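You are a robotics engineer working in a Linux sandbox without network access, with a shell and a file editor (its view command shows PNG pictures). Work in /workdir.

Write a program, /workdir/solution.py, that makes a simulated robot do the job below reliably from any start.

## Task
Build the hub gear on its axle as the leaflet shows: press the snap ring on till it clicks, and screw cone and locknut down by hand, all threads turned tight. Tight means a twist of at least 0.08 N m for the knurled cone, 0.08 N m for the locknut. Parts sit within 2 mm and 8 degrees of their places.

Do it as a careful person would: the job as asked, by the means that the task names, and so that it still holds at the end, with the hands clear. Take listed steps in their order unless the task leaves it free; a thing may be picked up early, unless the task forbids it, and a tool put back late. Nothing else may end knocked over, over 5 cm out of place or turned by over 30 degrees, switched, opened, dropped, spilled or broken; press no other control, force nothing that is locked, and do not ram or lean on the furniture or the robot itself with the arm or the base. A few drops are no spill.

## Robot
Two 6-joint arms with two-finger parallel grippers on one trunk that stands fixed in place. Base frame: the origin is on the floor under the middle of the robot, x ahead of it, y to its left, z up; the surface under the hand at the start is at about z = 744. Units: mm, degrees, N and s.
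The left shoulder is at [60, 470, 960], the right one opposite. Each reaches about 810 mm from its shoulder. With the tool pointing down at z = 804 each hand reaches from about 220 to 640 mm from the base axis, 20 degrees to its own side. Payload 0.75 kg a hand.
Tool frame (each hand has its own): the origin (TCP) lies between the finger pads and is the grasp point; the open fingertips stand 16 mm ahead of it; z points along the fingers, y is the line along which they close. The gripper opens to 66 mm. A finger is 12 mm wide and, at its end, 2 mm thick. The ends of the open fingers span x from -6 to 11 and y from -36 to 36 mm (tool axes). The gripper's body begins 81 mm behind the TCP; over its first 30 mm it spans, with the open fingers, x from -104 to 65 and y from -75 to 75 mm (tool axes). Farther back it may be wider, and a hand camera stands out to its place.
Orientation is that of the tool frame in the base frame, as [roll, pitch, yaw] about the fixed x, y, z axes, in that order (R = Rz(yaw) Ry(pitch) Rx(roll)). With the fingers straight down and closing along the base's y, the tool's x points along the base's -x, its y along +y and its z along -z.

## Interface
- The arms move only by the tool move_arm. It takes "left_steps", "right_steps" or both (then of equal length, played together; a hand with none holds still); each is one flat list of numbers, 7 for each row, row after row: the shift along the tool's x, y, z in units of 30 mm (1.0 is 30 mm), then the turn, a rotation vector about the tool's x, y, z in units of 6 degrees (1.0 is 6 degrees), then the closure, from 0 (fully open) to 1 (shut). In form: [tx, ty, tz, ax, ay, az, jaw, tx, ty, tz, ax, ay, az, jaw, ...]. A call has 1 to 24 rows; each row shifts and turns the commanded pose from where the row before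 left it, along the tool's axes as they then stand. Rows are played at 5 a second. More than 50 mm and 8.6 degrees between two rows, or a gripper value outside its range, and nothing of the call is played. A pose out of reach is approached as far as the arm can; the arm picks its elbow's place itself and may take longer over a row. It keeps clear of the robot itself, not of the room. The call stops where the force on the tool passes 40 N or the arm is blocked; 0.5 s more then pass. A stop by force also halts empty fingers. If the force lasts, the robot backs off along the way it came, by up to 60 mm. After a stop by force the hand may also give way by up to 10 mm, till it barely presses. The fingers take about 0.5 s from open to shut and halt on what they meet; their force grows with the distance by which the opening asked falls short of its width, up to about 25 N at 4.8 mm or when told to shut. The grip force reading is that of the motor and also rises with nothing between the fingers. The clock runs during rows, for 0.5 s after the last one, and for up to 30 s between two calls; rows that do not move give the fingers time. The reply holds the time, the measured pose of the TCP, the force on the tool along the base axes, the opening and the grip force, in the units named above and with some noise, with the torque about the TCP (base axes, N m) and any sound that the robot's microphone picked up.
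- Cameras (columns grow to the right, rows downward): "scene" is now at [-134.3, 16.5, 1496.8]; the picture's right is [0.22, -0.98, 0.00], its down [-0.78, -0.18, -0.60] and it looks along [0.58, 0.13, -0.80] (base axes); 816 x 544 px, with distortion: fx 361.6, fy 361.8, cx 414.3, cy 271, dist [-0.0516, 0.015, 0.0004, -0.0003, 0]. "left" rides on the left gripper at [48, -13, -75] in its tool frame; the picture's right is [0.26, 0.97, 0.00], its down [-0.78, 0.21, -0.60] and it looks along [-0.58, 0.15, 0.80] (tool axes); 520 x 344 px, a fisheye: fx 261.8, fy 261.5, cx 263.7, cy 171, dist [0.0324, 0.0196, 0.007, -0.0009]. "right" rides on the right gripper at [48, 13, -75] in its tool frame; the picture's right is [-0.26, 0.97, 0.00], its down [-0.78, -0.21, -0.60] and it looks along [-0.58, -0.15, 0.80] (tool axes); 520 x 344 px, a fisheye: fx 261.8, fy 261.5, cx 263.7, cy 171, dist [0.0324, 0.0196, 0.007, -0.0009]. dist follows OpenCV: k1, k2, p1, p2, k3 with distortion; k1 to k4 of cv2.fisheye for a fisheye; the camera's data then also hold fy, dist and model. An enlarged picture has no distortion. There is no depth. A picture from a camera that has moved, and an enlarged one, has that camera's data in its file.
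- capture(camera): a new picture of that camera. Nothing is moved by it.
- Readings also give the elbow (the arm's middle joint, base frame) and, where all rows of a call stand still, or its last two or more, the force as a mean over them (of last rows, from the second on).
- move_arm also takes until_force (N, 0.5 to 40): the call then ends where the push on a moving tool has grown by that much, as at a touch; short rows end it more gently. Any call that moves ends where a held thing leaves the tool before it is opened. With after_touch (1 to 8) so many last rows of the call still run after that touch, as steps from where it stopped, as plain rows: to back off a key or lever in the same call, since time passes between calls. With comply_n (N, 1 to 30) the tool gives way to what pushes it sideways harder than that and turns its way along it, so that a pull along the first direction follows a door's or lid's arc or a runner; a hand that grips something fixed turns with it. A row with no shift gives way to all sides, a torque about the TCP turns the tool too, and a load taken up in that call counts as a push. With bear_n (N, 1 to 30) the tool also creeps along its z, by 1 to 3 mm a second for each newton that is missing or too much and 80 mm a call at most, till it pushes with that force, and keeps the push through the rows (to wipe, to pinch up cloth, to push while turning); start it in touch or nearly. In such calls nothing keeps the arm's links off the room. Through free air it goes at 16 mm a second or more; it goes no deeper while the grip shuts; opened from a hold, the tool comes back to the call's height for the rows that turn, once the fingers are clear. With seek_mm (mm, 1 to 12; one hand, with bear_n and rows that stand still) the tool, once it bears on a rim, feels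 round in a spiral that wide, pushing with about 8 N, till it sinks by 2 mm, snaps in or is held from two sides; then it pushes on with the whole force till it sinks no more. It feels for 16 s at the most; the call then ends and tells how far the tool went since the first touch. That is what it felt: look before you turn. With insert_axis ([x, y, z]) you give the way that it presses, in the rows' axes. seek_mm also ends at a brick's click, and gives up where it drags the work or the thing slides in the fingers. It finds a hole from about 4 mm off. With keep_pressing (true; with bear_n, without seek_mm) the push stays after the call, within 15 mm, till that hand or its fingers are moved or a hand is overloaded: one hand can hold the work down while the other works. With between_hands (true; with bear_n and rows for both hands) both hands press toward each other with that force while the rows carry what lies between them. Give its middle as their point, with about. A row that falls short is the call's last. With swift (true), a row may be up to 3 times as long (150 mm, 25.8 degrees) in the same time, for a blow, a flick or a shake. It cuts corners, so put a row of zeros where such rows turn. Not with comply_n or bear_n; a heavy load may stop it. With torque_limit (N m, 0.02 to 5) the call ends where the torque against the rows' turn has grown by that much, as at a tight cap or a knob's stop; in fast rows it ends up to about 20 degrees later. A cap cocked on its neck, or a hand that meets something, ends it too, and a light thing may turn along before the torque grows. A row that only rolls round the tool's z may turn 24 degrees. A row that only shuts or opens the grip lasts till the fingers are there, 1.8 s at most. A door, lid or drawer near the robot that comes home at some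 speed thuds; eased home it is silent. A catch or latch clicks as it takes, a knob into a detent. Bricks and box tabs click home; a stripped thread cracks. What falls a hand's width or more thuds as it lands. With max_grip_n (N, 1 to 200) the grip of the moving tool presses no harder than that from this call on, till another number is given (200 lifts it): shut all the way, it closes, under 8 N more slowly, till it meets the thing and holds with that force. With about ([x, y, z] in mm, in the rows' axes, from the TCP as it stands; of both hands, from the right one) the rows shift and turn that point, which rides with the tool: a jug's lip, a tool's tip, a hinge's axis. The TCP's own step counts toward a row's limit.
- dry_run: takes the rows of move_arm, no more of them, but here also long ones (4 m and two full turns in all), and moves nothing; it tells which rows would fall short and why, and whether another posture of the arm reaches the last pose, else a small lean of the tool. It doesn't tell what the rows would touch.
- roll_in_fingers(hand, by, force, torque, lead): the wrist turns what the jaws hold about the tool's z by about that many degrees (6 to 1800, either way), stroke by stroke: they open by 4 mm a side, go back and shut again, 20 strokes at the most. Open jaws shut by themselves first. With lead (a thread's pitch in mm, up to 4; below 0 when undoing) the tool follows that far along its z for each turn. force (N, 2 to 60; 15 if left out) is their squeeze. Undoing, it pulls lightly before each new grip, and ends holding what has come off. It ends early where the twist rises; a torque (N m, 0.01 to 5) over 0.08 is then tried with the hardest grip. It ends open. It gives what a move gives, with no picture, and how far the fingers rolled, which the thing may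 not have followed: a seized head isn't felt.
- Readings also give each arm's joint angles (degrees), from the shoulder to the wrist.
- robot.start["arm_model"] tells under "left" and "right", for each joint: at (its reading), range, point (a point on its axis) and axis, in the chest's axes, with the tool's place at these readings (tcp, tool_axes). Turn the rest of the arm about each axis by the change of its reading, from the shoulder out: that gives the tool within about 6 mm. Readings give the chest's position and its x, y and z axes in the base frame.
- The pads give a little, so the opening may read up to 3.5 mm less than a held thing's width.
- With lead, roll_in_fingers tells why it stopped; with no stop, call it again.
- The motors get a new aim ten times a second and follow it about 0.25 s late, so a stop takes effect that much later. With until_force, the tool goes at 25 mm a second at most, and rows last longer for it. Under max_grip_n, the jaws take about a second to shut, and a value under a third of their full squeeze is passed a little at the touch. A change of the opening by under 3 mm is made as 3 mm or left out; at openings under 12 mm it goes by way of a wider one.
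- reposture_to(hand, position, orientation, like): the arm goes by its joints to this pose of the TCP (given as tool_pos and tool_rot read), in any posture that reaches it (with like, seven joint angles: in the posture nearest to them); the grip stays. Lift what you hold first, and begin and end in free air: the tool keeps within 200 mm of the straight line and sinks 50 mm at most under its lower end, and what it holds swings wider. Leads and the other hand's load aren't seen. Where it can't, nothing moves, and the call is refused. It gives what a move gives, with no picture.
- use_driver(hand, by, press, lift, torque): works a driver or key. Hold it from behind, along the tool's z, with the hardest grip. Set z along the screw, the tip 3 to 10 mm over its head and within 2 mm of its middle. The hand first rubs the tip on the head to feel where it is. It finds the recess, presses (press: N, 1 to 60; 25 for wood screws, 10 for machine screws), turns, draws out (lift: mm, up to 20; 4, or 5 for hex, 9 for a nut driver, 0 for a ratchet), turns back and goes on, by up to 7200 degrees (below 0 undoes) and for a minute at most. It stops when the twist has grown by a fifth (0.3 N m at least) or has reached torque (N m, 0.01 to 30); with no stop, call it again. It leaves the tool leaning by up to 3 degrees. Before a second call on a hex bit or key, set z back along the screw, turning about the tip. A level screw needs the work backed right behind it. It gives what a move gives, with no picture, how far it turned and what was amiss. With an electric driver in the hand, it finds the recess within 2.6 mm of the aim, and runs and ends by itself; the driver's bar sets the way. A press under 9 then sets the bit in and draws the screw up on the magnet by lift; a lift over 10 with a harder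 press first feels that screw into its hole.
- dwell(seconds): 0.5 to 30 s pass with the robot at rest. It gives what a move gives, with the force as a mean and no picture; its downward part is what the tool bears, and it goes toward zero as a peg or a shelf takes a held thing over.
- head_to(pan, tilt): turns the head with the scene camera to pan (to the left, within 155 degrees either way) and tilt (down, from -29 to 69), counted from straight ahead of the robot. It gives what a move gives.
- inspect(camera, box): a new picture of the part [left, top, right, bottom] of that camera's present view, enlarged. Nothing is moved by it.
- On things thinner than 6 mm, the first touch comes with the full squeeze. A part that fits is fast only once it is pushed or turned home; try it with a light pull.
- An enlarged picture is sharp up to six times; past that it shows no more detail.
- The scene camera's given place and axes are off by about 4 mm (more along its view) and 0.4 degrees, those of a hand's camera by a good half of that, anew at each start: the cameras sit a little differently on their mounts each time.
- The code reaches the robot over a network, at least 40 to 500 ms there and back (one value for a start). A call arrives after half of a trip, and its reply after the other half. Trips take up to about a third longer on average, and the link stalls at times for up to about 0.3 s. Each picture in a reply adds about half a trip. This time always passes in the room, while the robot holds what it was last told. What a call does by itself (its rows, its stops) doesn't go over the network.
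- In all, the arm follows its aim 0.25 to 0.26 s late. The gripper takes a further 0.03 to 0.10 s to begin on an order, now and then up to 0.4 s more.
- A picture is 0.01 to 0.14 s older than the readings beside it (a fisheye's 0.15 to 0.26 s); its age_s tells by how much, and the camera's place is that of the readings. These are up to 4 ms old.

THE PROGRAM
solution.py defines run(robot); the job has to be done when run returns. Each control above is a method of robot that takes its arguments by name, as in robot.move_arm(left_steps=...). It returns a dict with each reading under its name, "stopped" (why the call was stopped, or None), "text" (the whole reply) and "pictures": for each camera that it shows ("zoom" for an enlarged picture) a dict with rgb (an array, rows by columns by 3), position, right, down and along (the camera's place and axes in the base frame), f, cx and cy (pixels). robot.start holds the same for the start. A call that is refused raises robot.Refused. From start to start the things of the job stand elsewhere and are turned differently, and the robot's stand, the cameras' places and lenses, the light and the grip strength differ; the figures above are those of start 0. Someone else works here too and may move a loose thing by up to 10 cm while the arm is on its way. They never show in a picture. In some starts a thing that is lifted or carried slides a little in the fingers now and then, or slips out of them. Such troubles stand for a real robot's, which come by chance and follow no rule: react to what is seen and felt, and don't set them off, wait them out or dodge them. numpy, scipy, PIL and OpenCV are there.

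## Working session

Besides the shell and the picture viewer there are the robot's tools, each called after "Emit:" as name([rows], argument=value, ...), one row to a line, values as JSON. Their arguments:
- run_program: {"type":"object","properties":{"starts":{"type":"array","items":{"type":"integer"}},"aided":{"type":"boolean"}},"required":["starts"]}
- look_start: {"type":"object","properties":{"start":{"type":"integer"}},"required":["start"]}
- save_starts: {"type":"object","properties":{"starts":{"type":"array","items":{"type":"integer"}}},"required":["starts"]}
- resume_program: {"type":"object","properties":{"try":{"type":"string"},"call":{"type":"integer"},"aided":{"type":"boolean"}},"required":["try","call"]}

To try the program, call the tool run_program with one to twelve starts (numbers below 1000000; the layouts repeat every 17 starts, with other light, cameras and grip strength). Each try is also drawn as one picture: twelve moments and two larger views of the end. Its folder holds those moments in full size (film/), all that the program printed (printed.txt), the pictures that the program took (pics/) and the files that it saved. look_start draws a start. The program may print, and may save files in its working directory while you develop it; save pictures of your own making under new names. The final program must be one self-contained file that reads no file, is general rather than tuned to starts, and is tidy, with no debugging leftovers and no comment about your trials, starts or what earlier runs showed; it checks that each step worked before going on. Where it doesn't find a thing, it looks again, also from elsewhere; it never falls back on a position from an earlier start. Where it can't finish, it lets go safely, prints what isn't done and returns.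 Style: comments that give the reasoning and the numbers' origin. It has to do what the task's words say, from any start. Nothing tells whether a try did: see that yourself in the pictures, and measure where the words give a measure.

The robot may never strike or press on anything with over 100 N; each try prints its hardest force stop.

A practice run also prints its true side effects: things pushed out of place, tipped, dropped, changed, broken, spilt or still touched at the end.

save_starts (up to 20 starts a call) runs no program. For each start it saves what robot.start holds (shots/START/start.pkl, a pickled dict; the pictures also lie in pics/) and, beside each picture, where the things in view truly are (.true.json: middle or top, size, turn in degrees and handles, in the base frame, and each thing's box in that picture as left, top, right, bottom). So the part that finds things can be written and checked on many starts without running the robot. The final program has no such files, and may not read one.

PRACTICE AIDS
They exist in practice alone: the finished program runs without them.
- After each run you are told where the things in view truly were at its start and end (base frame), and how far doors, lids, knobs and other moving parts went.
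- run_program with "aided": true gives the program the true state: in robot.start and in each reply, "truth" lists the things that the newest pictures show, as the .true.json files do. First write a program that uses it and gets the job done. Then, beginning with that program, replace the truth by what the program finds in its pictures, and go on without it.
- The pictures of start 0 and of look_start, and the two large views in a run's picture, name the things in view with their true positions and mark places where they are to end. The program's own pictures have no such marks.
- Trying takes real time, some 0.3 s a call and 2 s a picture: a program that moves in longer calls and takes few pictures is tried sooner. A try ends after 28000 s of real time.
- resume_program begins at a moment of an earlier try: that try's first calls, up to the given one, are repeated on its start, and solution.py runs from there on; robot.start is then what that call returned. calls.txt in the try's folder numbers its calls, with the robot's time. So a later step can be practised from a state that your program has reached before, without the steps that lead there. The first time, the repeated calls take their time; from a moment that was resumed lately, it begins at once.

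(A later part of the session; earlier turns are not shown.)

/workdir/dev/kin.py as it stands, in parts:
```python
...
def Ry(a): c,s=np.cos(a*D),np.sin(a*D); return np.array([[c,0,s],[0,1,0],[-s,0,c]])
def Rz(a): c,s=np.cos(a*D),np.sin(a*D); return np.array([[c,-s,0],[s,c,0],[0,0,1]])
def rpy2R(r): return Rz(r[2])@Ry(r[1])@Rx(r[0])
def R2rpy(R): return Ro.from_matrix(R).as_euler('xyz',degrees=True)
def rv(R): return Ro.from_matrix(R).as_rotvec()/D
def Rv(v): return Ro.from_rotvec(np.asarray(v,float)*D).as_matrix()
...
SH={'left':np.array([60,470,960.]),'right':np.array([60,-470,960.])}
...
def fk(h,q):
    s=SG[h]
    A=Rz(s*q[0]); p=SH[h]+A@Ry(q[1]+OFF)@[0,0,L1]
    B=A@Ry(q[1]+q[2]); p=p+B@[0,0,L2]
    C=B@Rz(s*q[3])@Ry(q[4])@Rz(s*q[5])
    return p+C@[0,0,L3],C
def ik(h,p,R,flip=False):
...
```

```bash
cd /workdir; d=$(ls -d runs/* | tail -1); cat $d/printed.txt; ls $d/pics
```

```text
/workdir/runs/004_start0
 t 2.1 [350.0, -328.7, 1003.9] [-179.4, -1.3, 179.8] [2.8, 2.4, 1.4] [ 25.96  -4.9  106.5    0.03  79.83  26.14] None [] real 0.6
 t 3.2 [365.0, 104.8, 911.0] [178.8, -1.0, 179.5] [-3.9, 4.3, -0.3] [50.14 28.09 78.54 -0.02 74.93 49.63] None [] real 1.0
dict_keys(['stopped', 'text', 'taken', 'pictures']) real 1.9
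zero t 4.1 [365.6, 103.9, 911.0] [178.9, -0.9, 179.5] [-3.9, 4.0, 0.3] [50.16 28.21 78.35 -0.03 74.87 49.66] None [] real 2.1
time_s: 4.1
left_tool_pos: [365.6, 103.9, 911.0]
left_tool_rot: [178.9, -0.9, 179.5]
left_ft_force: [-3.9, 4.0, 0.3]
left_mean force: [-3.72, 4.5, -0.57]
left_torque: [0.02, 0.03, -0.03]
left_gripper_width: 66.0
left_finger_force: 0.1
left_joint angles: [50.1, 28.2, 0.0, 78.3, 0.0, 74.9, 49.6]
left_elbow: [184.8, 321.2, 1196.1]
right_tool_pos: [349.7, -328.9, 1003.7]
right_tool_rot: [-179.4, -1.3, 179.8]
right_ft_force: [3.2, 2.4, 2.0]
right_mean force: [3.83, 2.4, 0.41]
right_torque: [-0.03, 0.03, -0.05]
right_gripper_width: 66.0
right_finger_force: 0.1
right_joint angles: [25.9, -4.9, 0.0, 106.6, 0.1, 79.9, 26.0]
right_elbow: [90.0, -454.9, 1264.0]
left joints allow a turn about the tool's z of: [220.0, -120.0]
chest position: [0.1, 0.0, 960.0]
chest axes: [[1.0, 0.0, 0.0], [0.0, 1.0, 0.0], [0.0, 0.0, 1.0]]
head pan, tilt: [12.8, 53.3]
zero t 4.9 [365.8, 103.8, 911.1] [178.9, -0.9, 179.6] [-3.3, 4.4, -0.8] [50.15 28.24 78.27 -0.02 74.91 49.74] None [] real 2.3
ax0 -1 t 5.7 [365.9, 103.7, 911.1] [178.9, -0.9, 179.6] [-3.8, 5.1, -1.0] [50.14 28.27 78.22 -0.02 74.93 49.74] None [] real 2.5
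ax0 -1 t 6.5 [366.6, 103.1, 910.7] [179.0, -0.8, 179.6] [-3.0, 3.7, -1.1] [50.13 28.37 78.13 -0.04 74.78 49.73] None [] real 3.1
ax0 -1 t 7.2 [367.1, 102.9, 910.6] [179.0, -0.8, 179.6] [-4.1, 5.4, -0.4] [50.1  28.47 77.98 -0.04 74.83 49.7 ] None [] real 3.3
ax0 -1 t 8.0 [368.8, 102.2, 910.6] [179.0, -0.8, 179.7] [-4.8, 3.0, -0.6] [50.   28.79 77.45 -0.04 75.04 49.7 ] None [] real 3.4
ax0 -1 t 8.8 [370.3, 102.0, 910.5] [179.0, -0.8, 179.8] [-3.6, 4.2, -0.7] [49.88 29.02 77.09 -0.04 75.18 49.68] None [] real 3.7
ax0 -1 t 9.6 [370.7, 101.9, 910.4] [179.0, -0.8, 179.8] [-4.9, 4.9, 0.1] [49.85 29.09 76.98 -0.04 75.21 49.65] None [] real 3.9
ax0 -1 t 10.3 [371.9, 102.4, 910.8] [179.0, -0.8, 179.9] [-5.3, 4.6, -1.4] [49.7  29.14 76.81 -0.04 75.32 49.61] None [] real 4.1
ax0 -1 t 11.1 [372.1, 102.4, 910.4] [178.9, -0.8, 179.9] [-4.3, 5.9, -0.4] [49.71 29.24 76.72 -0.11 75.39 49.63] None [] real 4.3
ax0 1 t 11.9 [372.2, 102.3, 910.5] [179.0, -0.8, 179.9] [-3.6, 4.5, 0.4] [49.68 29.21 76.75 -0.04 75.31 49.59] None [] real 4.8
ax0 1 t 12.7 [372.3, 102.3, 910.5] [179.0, -0.8, 179.9] [-1.3, 2.0, 0.8] [49.67 29.23 76.73 -0.04 75.32 49.58] None [] real 5.0
ax0 1 t 13.4 [372.4, 102.1, 910.8] [179.0, -0.8, 179.9] [-0.2, -0.4, 0.3] [49.68 29.25 76.63 -0.04 75.4  49.58] None [] real 5.3
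ax0 1 t 14.2 [372.5, 102.1, 910.7] [179.0, -0.8, 179.9] [-0.6, -0.7, -0.7] [49.67 29.27 76.62 -0.04 75.39 49.58] None [] real 5.5
ax0 1 t 15.0 [372.4, 102.1, 910.7] [179.0, -0.8, 179.9] [1.1, -1.4, 1.8] [49.68 29.26 76.64 -0.04 75.38 49.58] None [] real 5.7
ax0 1 t 15.8 [372.4, 102.0, 910.6] [179.0, -0.7, 179.9] [4.3, -1.9, 1.0] [49.72 29.23 76.7  -0.12 75.28 49.64] None [] real 5.9
ax0 1 t 16.6 [371.6, 102.7, 908.6] [178.9, -0.9, 179.9] [3.1, -3.6, 0.5] [49.7  29.28 77.02 -0.03 75.12 49.6 ] None [] real 6.2
ax0 1 t 17.3 [370.6, 102.4, 907.9] [178.8, -0.9, 179.9] [3.9, -3.4, 0.8] [49.84 29.29 77.14 -0.09 75.07 49.76] None [] real 6.8
ax1 -1 t 18.1 [370.5, 102.3, 907.7] [178.9, -0.9, 179.9] [1.5, -1.8, 0.4] [49.83 29.26 77.24 -0.03 74.92 49.73] None [] real 7.0
ax1 -1 t 18.9 [370.1, 102.0, 907.7] [178.9, -0.9, 179.9] [1.5, -2.3, -0.2] [49.89 29.25 77.25 -0.02 74.92 49.79] None [] real 7.2
ax1 -1 t 19.6 [369.4, 101.5, 908.1] [178.9, -0.9, 179.9] [-0.2, 0.4, 0.5] [49.99 29.21 77.23 -0.02 74.97 49.89] None [] real 7.4
ax1 -1 t 20.4 [368.2, 101.1, 908.0] [178.8, -1.0, 179.9] [-1.7, 2.5, -1.3] [50.12 29.23 77.24 -0.   75.1  50.02] None [] real 7.5
ax1 -1 t 21.2 [368.7, 100.3, 909.5] [178.9, -0.9, 179.9] [-3.5, 5.0, -1.4] [50.14 29.23 76.93 -0.02 75.26 50.04] None [] real 7.7
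ax1 -1 t 22.0 [368.3, 99.3, 910.1] [178.9, -0.8, 179.9] [-2.4, 5.4, -0.5] [50.29 29.25 76.78 -0.09 75.33 50.2 ] None [] real 7.9
ax1 -1 t 22.8 [368.9, 98.6, 910.4] [178.9, -0.8, 179.9] [-3.9, 3.8, -1.3] [50.29 29.41 76.44 -0.09 75.51 50.2 ] None [] real 8.5
ax1 -1 t 23.5 [368.6, 97.7, 911.1] [178.9, -0.8, 179.9] [-3.5, 4.4, -0.7] [50.38 29.47 76.2  -0.09 75.69 50.3 ] None [] real 8.7
ax1 1 t 24.3 [368.6, 97.6, 911.1] [178.9, -0.8, 179.9] [-1.4, 2.0, -0.3] [50.39 29.49 76.17 -0.09 75.7  50.3 ] None [] real 8.9
ax1 1 t 25.1 [368.8, 97.4, 911.1] [179.0, -0.8, 179.9] [0.2, 1.2, 0.7] [50.36 29.49 76.16 -0.03 75.62 50.26] None [] real 9.1
ax1 1 t 25.8 [368.8, 97.2, 911.0] [179.1, -0.7, 179.9] [1.6, -0.9, 0.2] [50.38 29.43 76.29 -0.04 75.42 50.28] None [] real 9.3
ax1 1 t 26.6 [369.0, 97.1, 910.9] [179.1, -0.7, 179.9] [2.8, -1.7, 1.1] [50.37 29.48 76.23 -0.04 75.44 50.27] None [] real 9.5
ax1 1 t 27.4 [368.5, 97.9, 909.2] [179.0, -0.8, 179.9] [2.1, -3.2, 0.8] [50.35 29.48 76.55 -0.03 75.24 50.25] None [] real 9.7
ax1 1 t 28.2 [367.9, 98.2, 908.3] [178.9, -0.8, 179.9] [2.7, -3.3, 0.5] [50.41 29.47 76.76 -0.09 75.13 50.32] None [] real 10.2
ax1 1 t 28.9 [367.2, 99.3, 906.2] [178.7, -1.0, 179.9] [2.4, -5.9, -0.1] [50.38 29.53 77.08 -0.06 75.03 50.28] None [] real 10.4
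ax1 1 t 29.7 [367.2, 99.4, 906.1] [178.7, -1.0, 179.9] [3.5, -4.2, -0.1] [50.37 29.52 77.12 -0.06 75.   50.28] None [] real 10.6
ax2 -1 t 30.5 [367.2, 99.5, 906.1] [178.7, -1.0, 179.9] [2.9, -4.1, -0.8] [50.36 29.51 77.14 -0.06 74.99 50.27] None [] real 10.8
ax2 -1 t 31.3 [366.7, 100.0, 906.1] [178.6, -1.1, 179.9] [3.3, -3.7, -0.7] [50.36 29.46 77.21 -0.05 75.1  50.26] None [] real 11.0
ax2 -1 t 32.0 [366.5, 100.4, 906.2] [178.5, -1.1, 179.9] [4.6, -4.2, -0.4] [50.38 29.43 77.26 -0.12 75.17 50.3 ] None [] real 11.2
ax2 -1 t 32.8 [366.0, 101.3, 906.3] [178.3, -1.3, 179.9] [1.3, -2.1, -1.3] [50.35 29.42 77.26 -0.09 75.46 50.25] None [] real 11.5
ax2 -1 t 33.6 [366.1, 101.3, 906.5] [178.3, -1.3, 179.9] [0.6, -1.6, -2.1] [50.34 29.42 77.22 -0.09 75.5  50.24] None [] real 12.0
ax2 -1 t 34.4 [365.7, 101.8, 906.7] [178.2, -1.4, 179.9] [0.6, -1.6, -1.7] [50.33 29.38 77.25 -0.08 75.65 50.23] None [] real 12.2
ax2 -1 t 35.1 [365.4, 102.5, 907.1] [178.1, -1.5, 179.9] [0.8, -1.1, -2.0] [50.3  29.31 77.3  -0.07 75.82 50.19] None [] real 12.4
ax2 -1 t 35.9 [365.3, 102.6, 907.7] [178.1, -1.5, 179.9] [0.9, -1.1, -2.2] [50.3  29.24 77.28 -0.07 75.89 50.19] None [] real 12.6
ax2 1 t 36.7 [365.4, 102.7, 907.9] [178.1, -1.5, 179.9] [1.7, -1.9, -1.1] [50.28 29.23 77.27 -0.07 75.92 50.18] None [] real 12.8
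ax2 1 t 37.5 [365.5, 102.6, 908.1] [178.2, -1.5, 179.9] [1.3, -2.3, -0.8] [50.26 29.19 77.29 -0.   75.86 50.13] None [] real 13.0
ax2 1 t 38.2 [365.8, 102.3, 908.2] [178.3, -1.4, 179.9] [2.1, -2.3, -0.7] [50.26 29.17 77.3  -0.02 75.73 50.14] None [] real 13.1
ax2 1 t 39.0 [366.1, 102.1, 908.4] [178.3, -1.3, 179.9] [0.3, -1.1, -1.9] [50.28 29.19 77.24 -0.09 75.72 50.18] None [] real 13.6
ax2 1 t 39.8 [367.0, 101.1, 908.4] [178.6, -1.1, 179.9] [1.3, -2.8, -0.3] [50.25 29.2  77.2  -0.05 75.38 50.16] None [] real 13.8
ax2 1 t 40.6 [367.1, 101.1, 908.4] [178.6, -1.1, 179.9] [2.6, -3.6, 0.4] [50.25 29.21 77.18 -0.05 75.39 50.15] None [] real 14.0
ax2 1 t 41.3 [367.4, 100.7, 908.4] [178.8, -1.0, 179.9] [2.3, -3.8, -0.6] [50.23 29.16 77.26 -0.   75.14 50.12] None [] real 14.2
ax2 1 t 42.1 [367.7, 100.6, 908.4] [178.8, -0.9, 179.9] [2.2, -3.0, 0.2] [50.24 29.17 77.25 -0.08 75.08 50.15] None [] real 14.4
real 15.2
real 16.2
shut t 43.5 [367.2, 101.0, 908.1] [178.8, -1.0, 179.9] [2.2, -3.4, 0.1] [50.22 29.11 77.41 -0.   75.04 50.11] None [] real 16.5
real 17.6
real 18.4
real 19.4
{'stopped': None, 'text': 'every row is in reach', 'every row is in reach': '', 'pictures': {}}
000_left.json
000_left.png
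000_right.json
000_right.png
000_scene.json
000_scene.png
003_left.json
003_left.png
061_left.json
061_left.png
062_zoom.json
062_zoom.png
065_left.json
065_left.png
066_zoom.json
066_zoom.png
067_scene.json
067_scene.png
```

```bash
cd /workdir; cat > dev/mont.py <<'E'
import sys,cv2,numpy as np
# usage: mont.py out cols width files...
out,cols,w=sys.argv[1],int(sys.argv[2]),int(sys.argv[3])
ims=[]
for f in sys.argv[4:]:
    im=cv2.imread(f)
    if im is None: continue
    h=int(round(w*im.shape[0]/im.shape[1])); im=cv2.resize(im,(w,h),interpolation=cv2.INTER_AREA if w<im.shape[1] else cv2.INTER_CUBIC)
    cv2.putText(im,f.split('/')[-1][:-4],(3,14),0,0.45,(0,0,0),3); cv2.putText(im,f.split('/')[-1][:-4],(3,14),0,0.45,(0,255,255),1); ims.append(im)
H=max(i.shape[0] for i in ims)
ims=[cv2.copyMakeBorder(i,0,H-i.shape[0],0,0,0) for i in ims]
while len(ims)%cols: ims.append(ims[0]*0)
cv2.imwrite(out,np.vstack([np.hstack(ims[i:i+cols]) for i in range(0,len(ims),cols)]))
E
d=runs/004_start0/pics; python3 dev/mont.py m0.png 2 780 $d/061_left.png $d/062_zoom.png $d/065_left.png $d/066_zoom.png; cat $d/062_zoom.json $d/066_zoom.json
```

```text
{"position": [320.7, 86.1, 983.7], "right": [-0.2551, 0.9666, 0.025], "down": [0.7859, 0.1923, 0.5877], "along": [0.5633, 0.1696, -0.8086], "f": 419.7, "cx": 268.5, "cy": 430.9, "age_s": 0.203}{"position": [320.4, 86.4, 983.5], "right": [-0.2549, 0.9666, 0.0262], "down": [0.7869, 0.1917, 0.5866], "along": [0.562, 0.1701, -0.8094], "f": 990.1, "cx": 254.4, "cy": 451.7, "age_s": 0.189}
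```

View /workdir/m0.png

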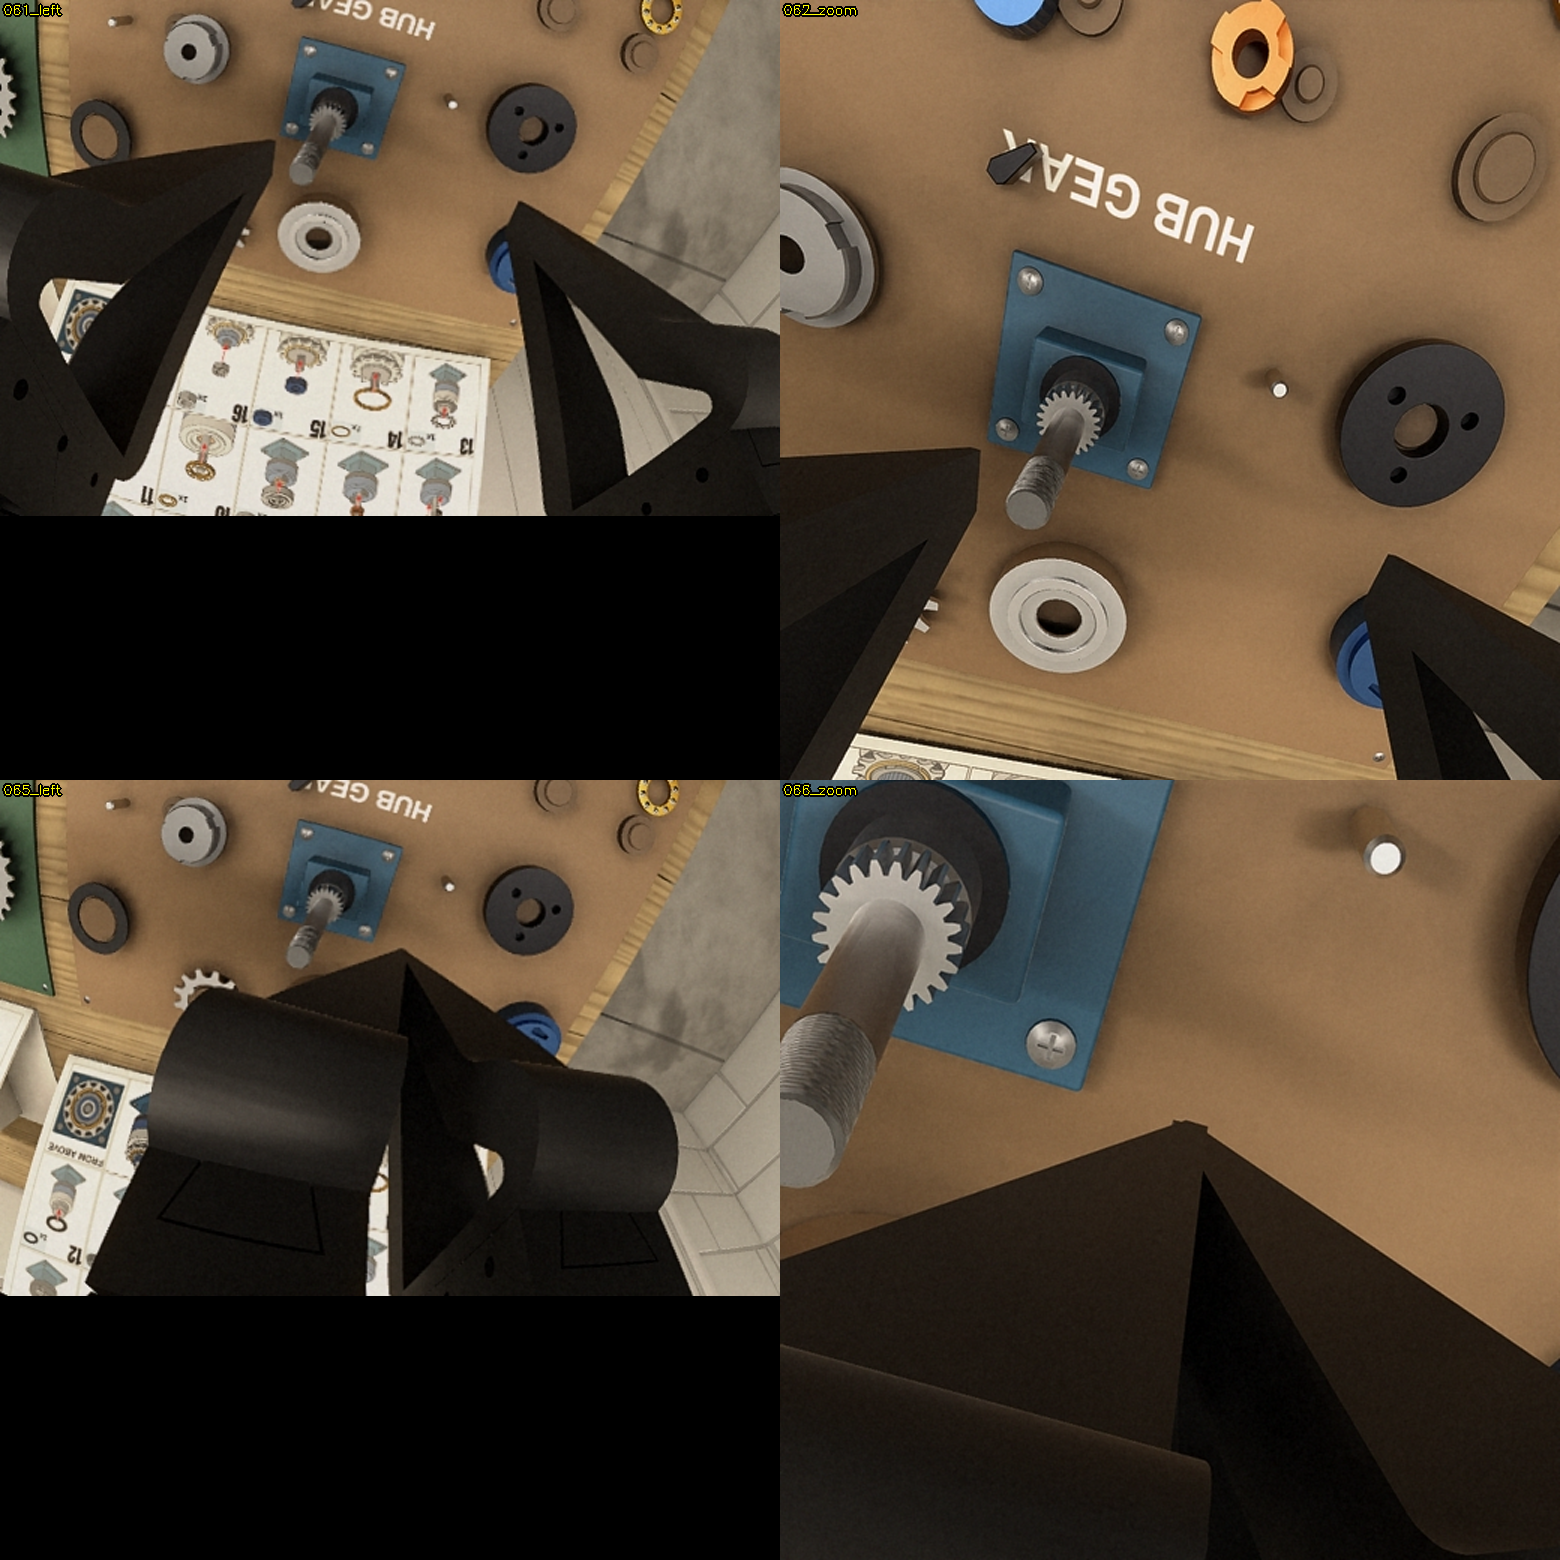

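```bash
cd /workdir; cat >> dev/kin.py <<'E'
def rows_to(p0,R0,p1,R1,jaw,n=None,vmax=45,wmax=8):
    w=rv(R0.T@R1); d=p1-p0
    if n is None: n=max(1,int(np.ceil(max(np.linalg.norm(d)/vmax,np.linalg.norm(w)/wmax))))
    out=[];R=R0
    for i in range(n):
        out+=list(R.T@d/n/30)+list(w/n/6)+[jaw]; R=R@Rv(w/n)
    return [float(x) for x in out]
def pose_of(r,h): return np.array(r[h+'_tool_pos']),rpy2R(r[h+'_tool_rot'])
def toolR(az,tilt,flip=False):
    R=Rz(az)@Ry(180-tilt)
    return R@Rz(180) if flip else R
def project(pic,P):
    P=np.atleast_2d(P)-pic['position']
    x,y,z=P@pic['right'],P@pic['down'],P@pic['along']
    a,b=x/z,y/z
    m=pic.get('model')
    if m=='fisheye':
        r=np.hypot(x,y)+1e-9; t=np.arctan2(r,z); k=pic['dist']
        s=t*(1+k[0]*t**2+k[1]*t**4+k[2]*t**6+k[3]*t**8)/r; a,b=x*s,y*s
    elif m=='radial':
        k=pic['dist']; r2=a*a+b*b; s=1+k[0]*r2+k[1]*r2**2+k[4]*r2**3
        a,b=a*s+2*k[2]*a*b+k[3]*(r2+2*a*a),b*s+k[2]*(r2+2*b*b)+2*k[3]*a*b
    return np.stack([pic['f']*a+pic['cx'],pic.get('fy',pic['f'])*b+pic['cy']],1)
E
cat > solution.py <<'E'
import sys, os; sys.path.insert(0,'/workdir/dev')
import numpy as np, cv2, time, pickle
from kin import *
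def run(robot):
    np.set_printoptions(suppress=True,linewidth=200)
    log=[]
    r=robot.reposture_to(hand='right',position=[380,-160,960],orientation=list(R2rpy(toolR(60,50))))
    r=robot.reposture_to(hand='left',position=[380,120,960],orientation=list(R2rpy(toolR(0,0))))
    robot.capture(camera='right'); robot.inspect(camera='right',box=[140,0,400,200])
    robot.inspect(camera='scene',box=[300,40,540,200])
    r=robot.reposture_to(hand='left',position=[380,120,960],orientation=list(R2rpy(toolR(-90,0))))
    robot.inspect(camera='right',box=[140,0,400,200])
    robot.inspect(camera='scene',box=[300,40,540,200])
    r=robot.reposture_to(hand='right',position=[350,-330,1011],orientation=[180,0,180])
    h='left'
    rng=np.random.default_rng(0)
    for (p,R) in ((np.array([385,75,910.]),toolR(-50,0)),(np.array([500,-10,910.]),toolR(-30,30))):
        r=robot.reposture_to(hand=h,position=list(p),orientation=list(R2rpy(R)))
        q0=ik(h,p,R); q=q0.copy()
        log.append((q.copy(),r))
        sg=np.array([1,-1,1,1,1,1])
        seq=[sg*0.15]*12+[-sg*0.15]*20+[sg*0.15]*14+[sg*0]*3
        for k in range(30): seq.append(None)
        for d in seq:
            q=q+d if d is not None else q0+rng.uniform(-1.5,1.5,6)
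            p1,R1=fk(h,q)
            r=robot.move_arm(left_steps=rows_to(p,R,p1,R1,0)); p,R=p1,R1
            log.append((q.copy(),r))
        for k in range(6):
            q=q0+rng.uniform(-1.5,1.5,6); p,R=fk(h,q)
            r=robot.reposture_to(hand=h,position=list(p),orientation=list(R2rpy(R)))
            log.append((q.copy(),r))
    pickle.dump(log,open('log.pkl','wb'))
E
```

```text
(no output)
```

Emit:
run_program(starts=[0])

```text
start 0: the program ran to its end; ended at 145 s after 181 calls; force stops 0; side effects: none; picture: runs/005_start0/film.png
truly, at the start (base frame, mm): ball cage middle [253.0, 239.0, 747.0], turned -91.0 degrees; ball cage middle [238.0, 179.0, 747.0], turned -112.0 degrees; planet carrier middle [360.0, 188.0, 753.0], turned -90.0 degrees; planet pin middle [277.0, -48.0, 754.0], turned -105.0 degrees; planet gear middle [222.0, 102.0, 753.0], turned -90.0 degrees; planet pin middle [360.0, -78.0, 754.0], turned -37.0 degrees; planet gear middle [238.0, 68.0, 749.0], turned -84.0 degrees; planet pin middle [361.0, 133.0, 754.0], turned 157.0 degrees; planet gear middle [236.0, -52.0, 749.0], turned -104.0 degrees; gear ring middle [452.0, 230.0, 755.0], turned -98.0 degrees; pawl middle [327.0, 36.0, 750.0], turned 143.0 degrees; pawl middle [331.0, -78.0, 750.0], turned -73.0 degrees; bronze clutch middle [286.0, 95.0, 752.0], turned -105.0 degrees; ball ring middle [477.0, 79.0, 753.0], turned -89.0 degrees; sprocket driver middle [369.0, -22.0, 755.0], turned -86.0 degrees; dust ring middle [442.0, -95.0, 753.0], turned -90.0 degrees
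truly, at the end (base frame, mm): ball cage middle [253.0, 239.0, 747.0], turned -91.0 degrees; ball cage middle [238.0, 179.0, 747.0], turned -112.0 degrees; planet carrier middle [360.0, 188.0, 753.0], turned -90.0 degrees; planet pin middle [277.0, -48.0, 754.0], turned -105.0 degrees; planet gear middle [222.0, 102.0, 753.0], turned -90.0 degrees; planet pin middle [360.0, -78.0, 754.0], turned -37.0 degrees; planet gear middle [238.0, 68.0, 749.0], turned -84.0 degrees; planet pin middle [361.0, 133.0, 754.0], turned 157.0 degrees; planet gear middle [236.0, -52.0, 749.0], turned -104.0 degrees; gear ring middle [452.0, 230.0, 755.0], turned -98.0 degrees; pawl middle [327.0, 36.0, 750.0], turned 143.0 degrees; pawl middle [331.0, -78.0, 750.0], turned -73.0 degrees; bronze clutch middle [286.0, 95.0, 752.0], turned -105.0 degrees; ball ring middle [477.0, 79.0, 753.0], turned -89.0 degrees; sprocket driver middle [369.0, -22.0, 755.0], turned -86.0 degrees; dust ring middle [442.0, -95.0, 753.0], turned -90.0 degrees
```

```bash
cd /workdir; d=$(ls -d runs/* | tail -1); cat $d/printed.txt; ls $d/pics; python3 dev/mont.py m0.png 3 540 $(ls $d/pics/*.png | tail -5); python3 -c "import matplotlib"
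```

```text
000_left.json
000_left.png
000_right.json
000_right.png
000_scene.json
000_scene.png
003_right.json
003_right.png
004_zoom.json
004_zoom.png
005_zoom.json
005_zoom.png
008_zoom.json
008_zoom.png
009_zoom.json
009_zoom.pngTraceback (most recent call last):
  File "<string>", line 1, in <module>
    import matplotlib
ModuleNotFoundError: No module named 'matplotlib'
```

View /workdir/m0.png

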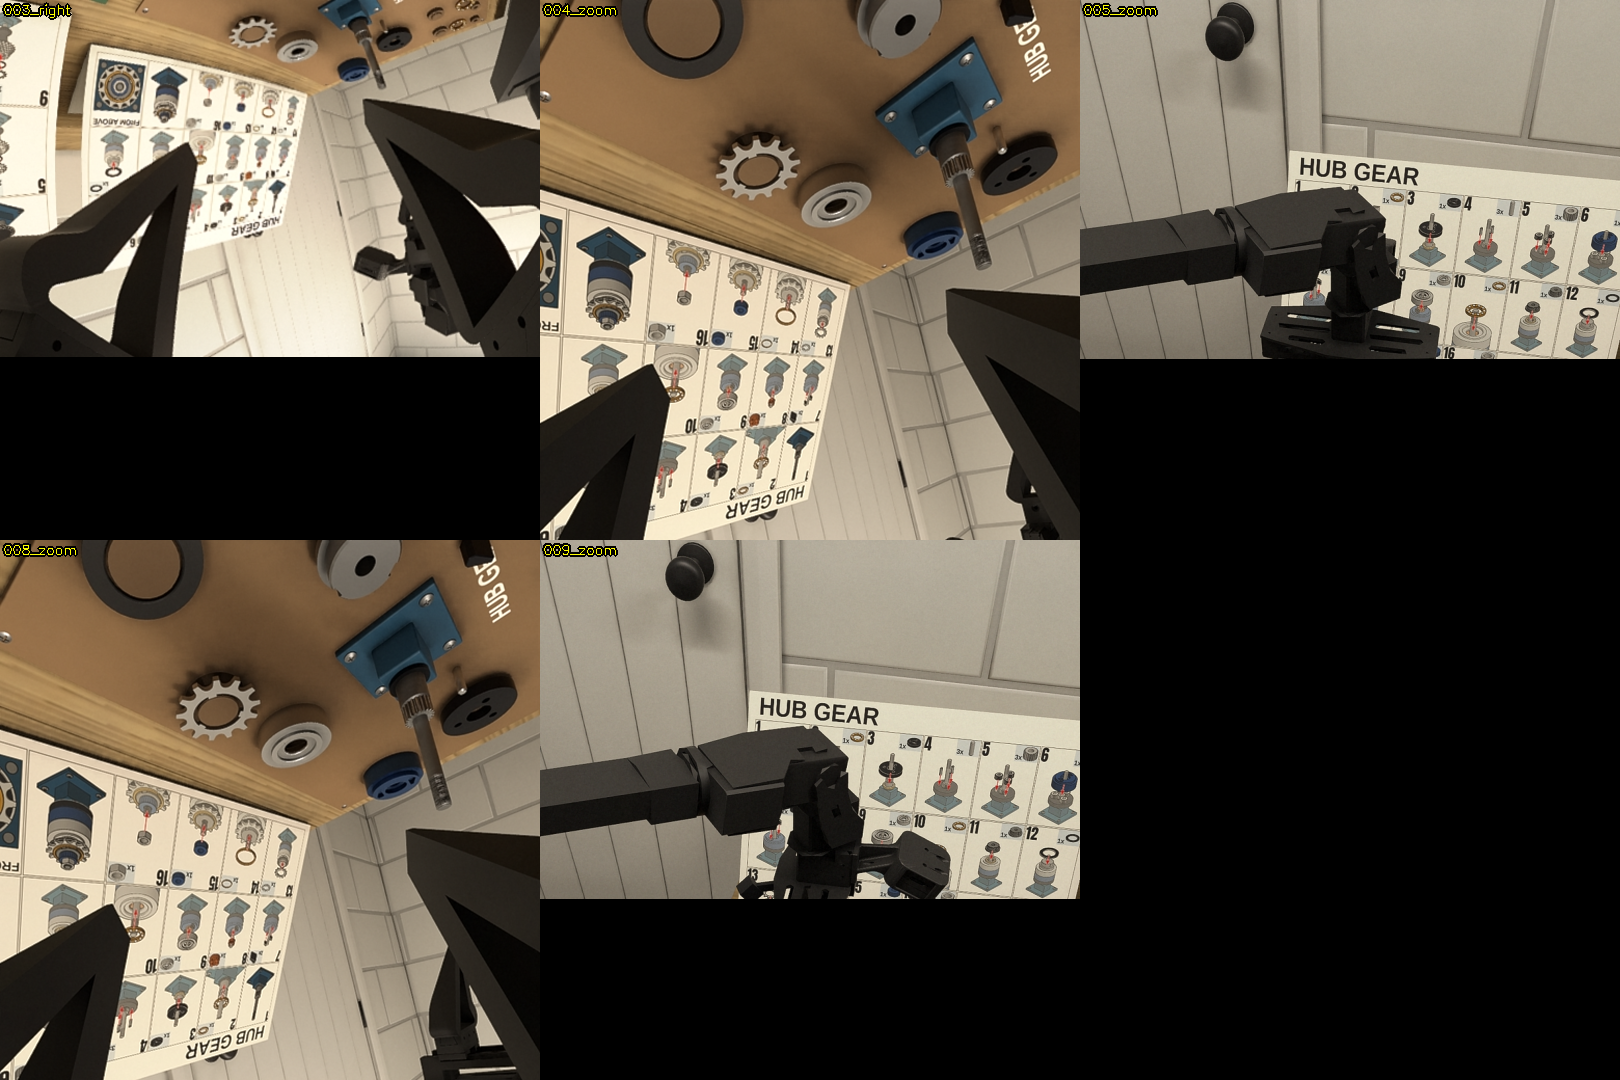

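```bash
cd /workdir; cat > dev/plot.py <<'E'
import numpy as np,cv2
def plots(series,out,W=1500,H=170):
    ims=[]
    cols=[(0,0,255),(255,0,0),(0,150,0),(0,0,0),(200,0,200),(0,150,200)]
    for name,ys in series:
        im=np.full((H,W,3),255,np.uint8)
        lo=min(np.nanmin(y) for y in ys); hi=max(np.nanmax(y) for y in ys)+1e-9
        for y,c in zip(ys,cols):
            x=np.arange(len(y))*(W-80)/max(1,len(y)-1)+70
            pts=np.stack([x,H-10-(np.array(y)-lo)/(hi-lo)*(H-20)],1).astype(np.int32)
            cv2.polylines(im,[pts],False,c,1)
            for p in pts: cv2.circle(im,tuple(int(v) for v in p),2,c,-1)
        cv2.putText(im,'%.2f'%hi,(2,14),0,.45,0); cv2.putText(im,'%.2f'%lo,(2,H-6),0,.45,0); cv2.putText(im,name,(2,H//2),0,.5,0)
        cv2.line(im,(0,H-1),(W,H-1),(0,0,0)); ims.append(im)
    cv2.imwrite(out,np.vstack(ims))
E
cat > dev/a1.py <<'E'
import sys; sys.path.insert(0,'dev')
from kin import *; from plot import *
import pickle
np.set_printoptions(suppress=True,linewidth=200,precision=2)
log=pickle.load(open('runs/005_start0/log.pkl','rb'))
qc=np.array([l[0] for l in log]); qm=[]
for _,r in log:
    p,R=pose_of(r,'left'); qm.append(ik('left',p,R))
qm=np.array(qm); n=len(log)//2
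for k in range(2):
    s=slice(k*n,k*n+n)
    plots([(f'j{j}',[qc[s,j],qm[s,j]]) for j in range(6)],f'm{k}.png')
    e=(qm-qc)[s]
    print('fwd',e[8:13].mean(0),'back',e[28:33].mean(0),'fwd',e[44:47].mean(0))
    dq=np.diff(qm[s],axis=0)[49:]; ee=e[50:]
    for j in range(6):
        print(j,'up',ee[dq[:,j]>0.3,j].mean().round(2),ee[dq[:,j]>0.3,j].std().round(2),'down',ee[dq[:,j]<-0.3,j].mean().round(2),ee[dq[:,j]<-0.3,j].std().round(2))
E
python3 dev/a1.py
```

```text
fwd [-0.21  1.71  0.38 -0.41 -0.25 -0.03] back [0.18 0.55 0.95 0.24 0.07 0.09] fwd [-0.23  1.96  0.16 -0.29 -0.18 -0.26]
0 up -0.09 0.1 down 0.15 0.06
1 up 0.41 0.11 down 2.1 0.08
2 up 0.06 0.24 down 0.99 0.3
3 up -0.22 0.15 down 0.08 0.13
4 up -0.1 0.25 down 0.15 0.14
5 up -0.29 0.14 down 0.22 0.16
fwd [-0.25  2.07  0.42 -0.12 -0.17  0.02] back [0.25 0.72 0.82 0.06 0.52 0.17] fwd [-0.24  2.15  0.41 -0.05  0.09 -0.  ]
0 up -0.16 0.14 down 0.11 0.11
1 up 0.67 0.12 down 2.37 0.08
2 up 0.03 0.25 down 0.89 0.3
3 up -0.15 0.13 down 0.26 0.15
4 up 0.09 0.26 down 0.18 0.25
5 up -0.19 0.21 down 0.15 0.24
```

View /workdir/m0.png

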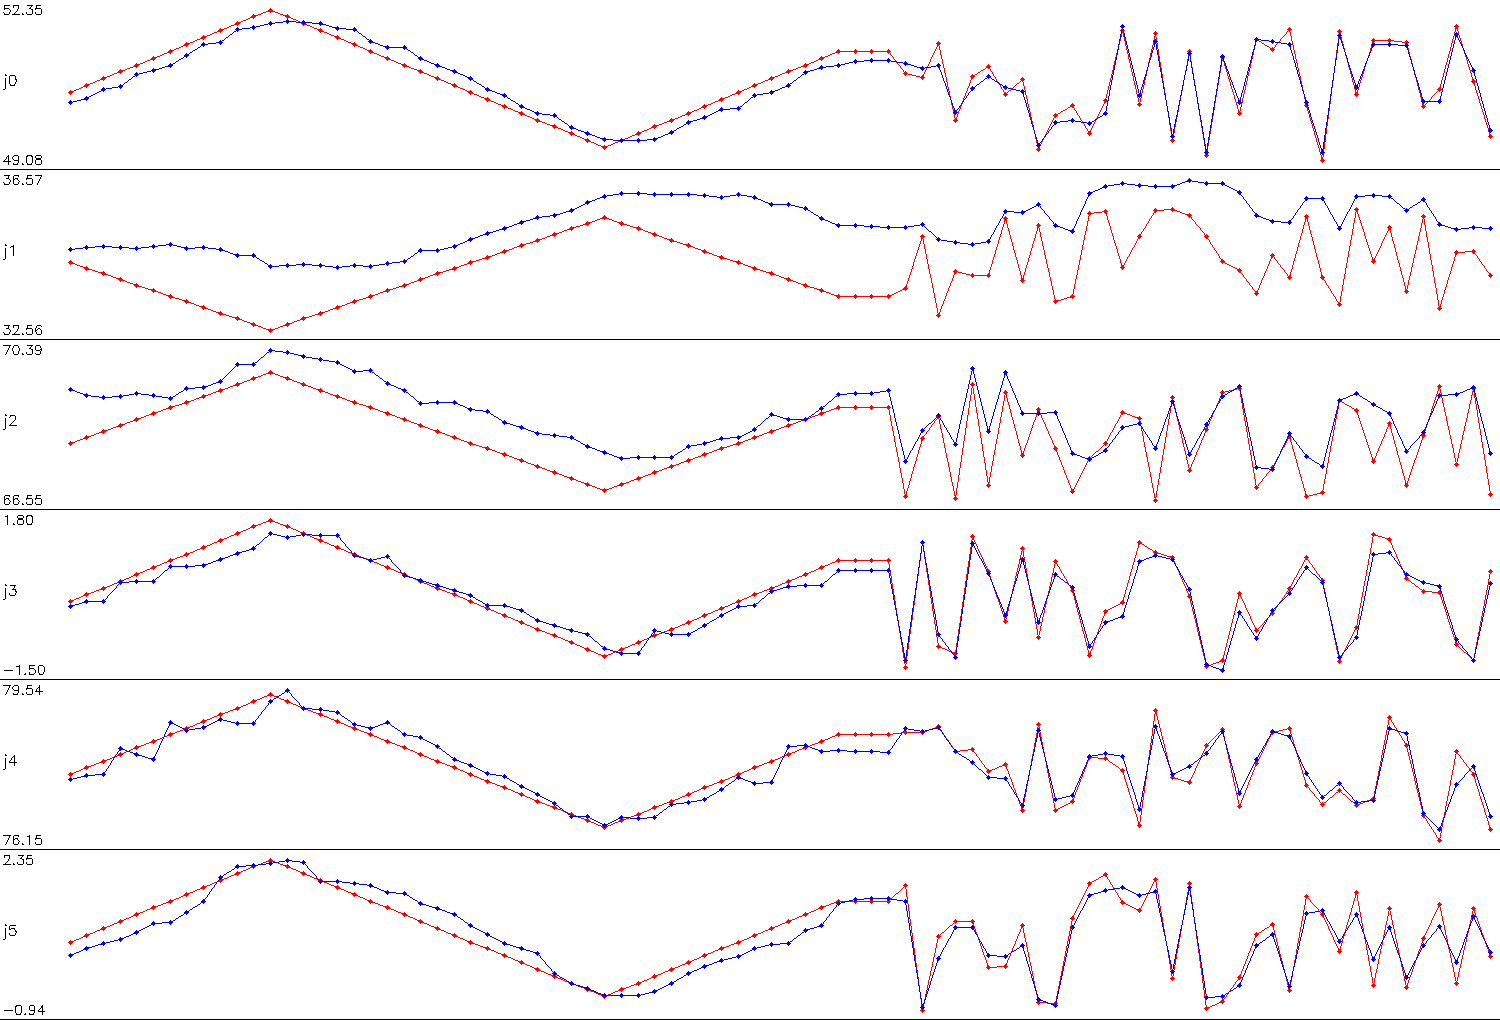

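```bash
cd /workdir; cat > dev/io.py <<'E'
E
rm dev/io.py; cat > dev/pio.py <<'E'
import json,cv2,numpy as np
def load(path):
    path=path.replace('.png','').replace('.json','')
    p=json.load(open(path+'.json'))
    for k in ('position','right','down','along','dist'):
        if k in p: p[k]=np.array(p[k],float)
    p['rgb']=cv2.imread(path+'.png')[:,:,::-1].copy()
    return p
def ray(p,u,v):
    return p['along']+p['right']*(u-p['cx'])/p['f']+p['down']*(v-p['cy'])/p['f']
def onz(p,u,v,z):
    d=ray(p,u,v); return p['position']+d*(z-p['position'][2])/d[2]
E
python3 -c "
import sys; sys.path.insert(0,'dev')
from pio import *
np.set_printoptions(suppress=True,precision=1)
a=load('runs/002_start0/pics/010_zoom'); b=load('runs/002_start0/pics/011_zoom')
print('carrier',onz(a,384,381,758))
for uv in ((35,331),(185,359),(159,483),(8,455)): print('screw',onz(b,*uv,749))
print('corners',onz(a,678,316,748),onz(a,640,470,748),onz(b,208,348,748),onz(b,178,505,748))
print('mat',onz(a,305,5,744),onz(b,715,186,744),onz(b,738,172,744))
c=np.mean([onz(b,*uv,749) for uv in ((35,331),(185,359),(159,483),(8,455))],0)
for n,uv in (('top',(116,190)),('threadend',(113,238)),('sun top',(105,314)),('collar top',(100,368)),('ped',(98,372))):
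    d=ray(b,*uv); t=(c[:2]-b['position'][:2])@d[:2]/(d[:2]@d[:2]); print(n,b['position']+t*d)
print(b['f'],np.linalg.norm(c-b['position']))
"
python3 - <<'E'
import cv2
im=cv2.imread('/workdir/runs/002_start0/pics/011_zoom.png')[160:520,0:240]
cv2.imwrite('/workdir/m0.png',cv2.resize(im,None,fx=3,fy=3,interpolation=cv2.INTER_CUBIC))
E
```

```text
carrier [365.2 187.2 758. ]
screw [413.8  94.2 749. ]
screw [413.5  43.5 749. ]
screw [363.1  43.7 749. ]
screw [363.   93.1 749. ]
corners [419.5 100.5 748. ] [356.2 100.3 748. ] [420.4  36.8 748. ] [356.8  36.4 748. ]
mat [531.8 262.2 744. ] [ 531.9 -125.1  744. ] [ 540.1 -132.6  744. ]
top [388.3  69.2 860.3]
threadend [388.4  68.7 837.6]
sun top [388.3  68.9 799.2]
collar top [388.4  68.8 770.3]
ped [388.3  69.3 768. ]
2783.0 913.8397642866728
```

View /workdir/m0.png

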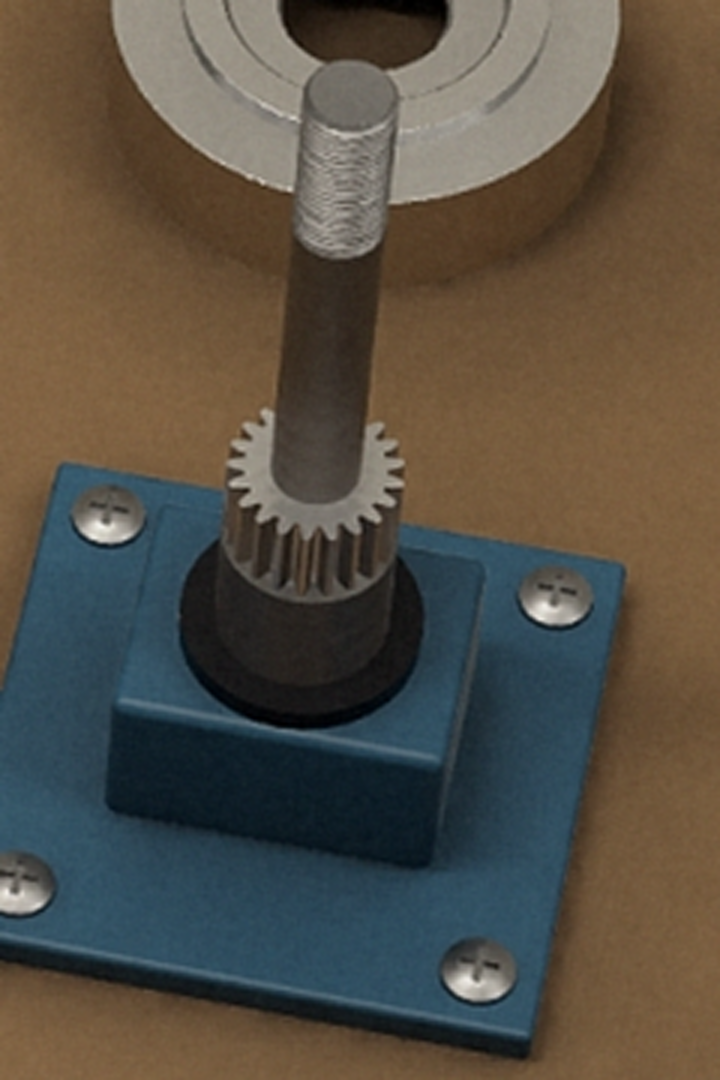

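```bash
cd /workdir; cat >> dev/kin.py <<'E'
def handcam(robot,h,p,R):
    """camera dict for tool pose p,R, with the mount read from the start picture"""
    s=robot.start; pc=s['pictures'][h]
    Rt=np.array(s['arm_model'][h]['tool_axes']).T; p0=np.array(s[h+'_tool_pos'])
    c=dict(pc); M=R@Rt.T
    c['position']=p+M@(pc['position']-p0)
    for k in ('right','down','along'): c[k]=M@pc[k]
    return c
def box_for(c,P,half):
    P=np.asarray(P,float); d=P-c['position']; z=d@c['along']; 
    pts=[P+half*c[k]*s for k in ('right','down') for s in (-1,1)]
    uv=project(c,np.array(pts)); H,W=c['rgb'].shape[:2]
    b=[uv[:,0].min(),uv[:,1].min(),uv[:,0].max(),uv[:,1].max()]
    return [int(round(v)) for v in (max(0,min(b[0],W-8)),max(0,min(b[1],H-8)),min(W,max(b[2],8)),min(H,max(b[3],8)))]
E
cat > solution.py <<'E'
import sys, os; sys.path.insert(0,'/workdir/dev')
import numpy as np, cv2, time, pickle
from kin import *
PARK={'left':[330,400,1011],'right':[330,-400,1011]}
def run(robot):
    np.set_printoptions(suppress=True,linewidth=200)
    log=[]
    car=[t for t in robot.start['truth'] if t['name']=='planet carrier'][0]['centre']
    A=np.array([car[0]+23,car[1]-118,744.])
    for h in PARK: robot.reposture_to(hand=h,position=PARK[h],orientation=[180,0,180])
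    rng=np.random.default_rng(1)
    for h in PARK:
        d=A-SH[h]; az0=np.arctan2(d[1],d[0])/D
        n=0
        for it in range(400):
            if n>=14: break
            tilt=rng.uniform(-5,35); az=az0+rng.uniform(-45,45); spin=rng.uniform(-30,30)
            R=toolR(az,tilt)@Rz(spin)
            c=handcam(robot,h,np.zeros(3),R)
            v=R@Ry(-rng.uniform(10,16))@[0,0,1.]
            dist=rng.uniform(170,250)
            p=A+[0,0,45]-v*dist-c['position']
            if p[2]<850 or (p[2]<905 and np.hypot(*(p-A)[:2])<70): continue
            q=ik(h,p,R)
            if q is None or q[2]<22 or abs(q[4])>115 or q[1]>66 or abs(q[5])>160: continue
            try:
                r=robot.reposture_to(hand=h,position=list(p+[0,0,40]),orientation=list(R2rpy(R)))
            except robot.Refused as e:
                print('refused',q,e); continue
            robot.move_arm(**{h+'_steps':rows_to(p+[0,0,40],R,p,R,0,n=4)+[0]*14})
            r=robot.dwell(seconds=0.5)
            c=handcam(robot,h,*pose_of(r,h))
            z=robot.inspect(camera=h,box=box_for(c,A+[0,0,50],62))
            log.append(dict(h=h,qc=q,r=r,pic=z['pictures']['zoom'],A=A)); n+=1
        robot.reposture_to(hand=h,position=PARK[h],orientation=[180,0,180])
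    pickle.dump((robot.start,log),open('log.pkl','wb'))
E
```

```text
(no output)
```

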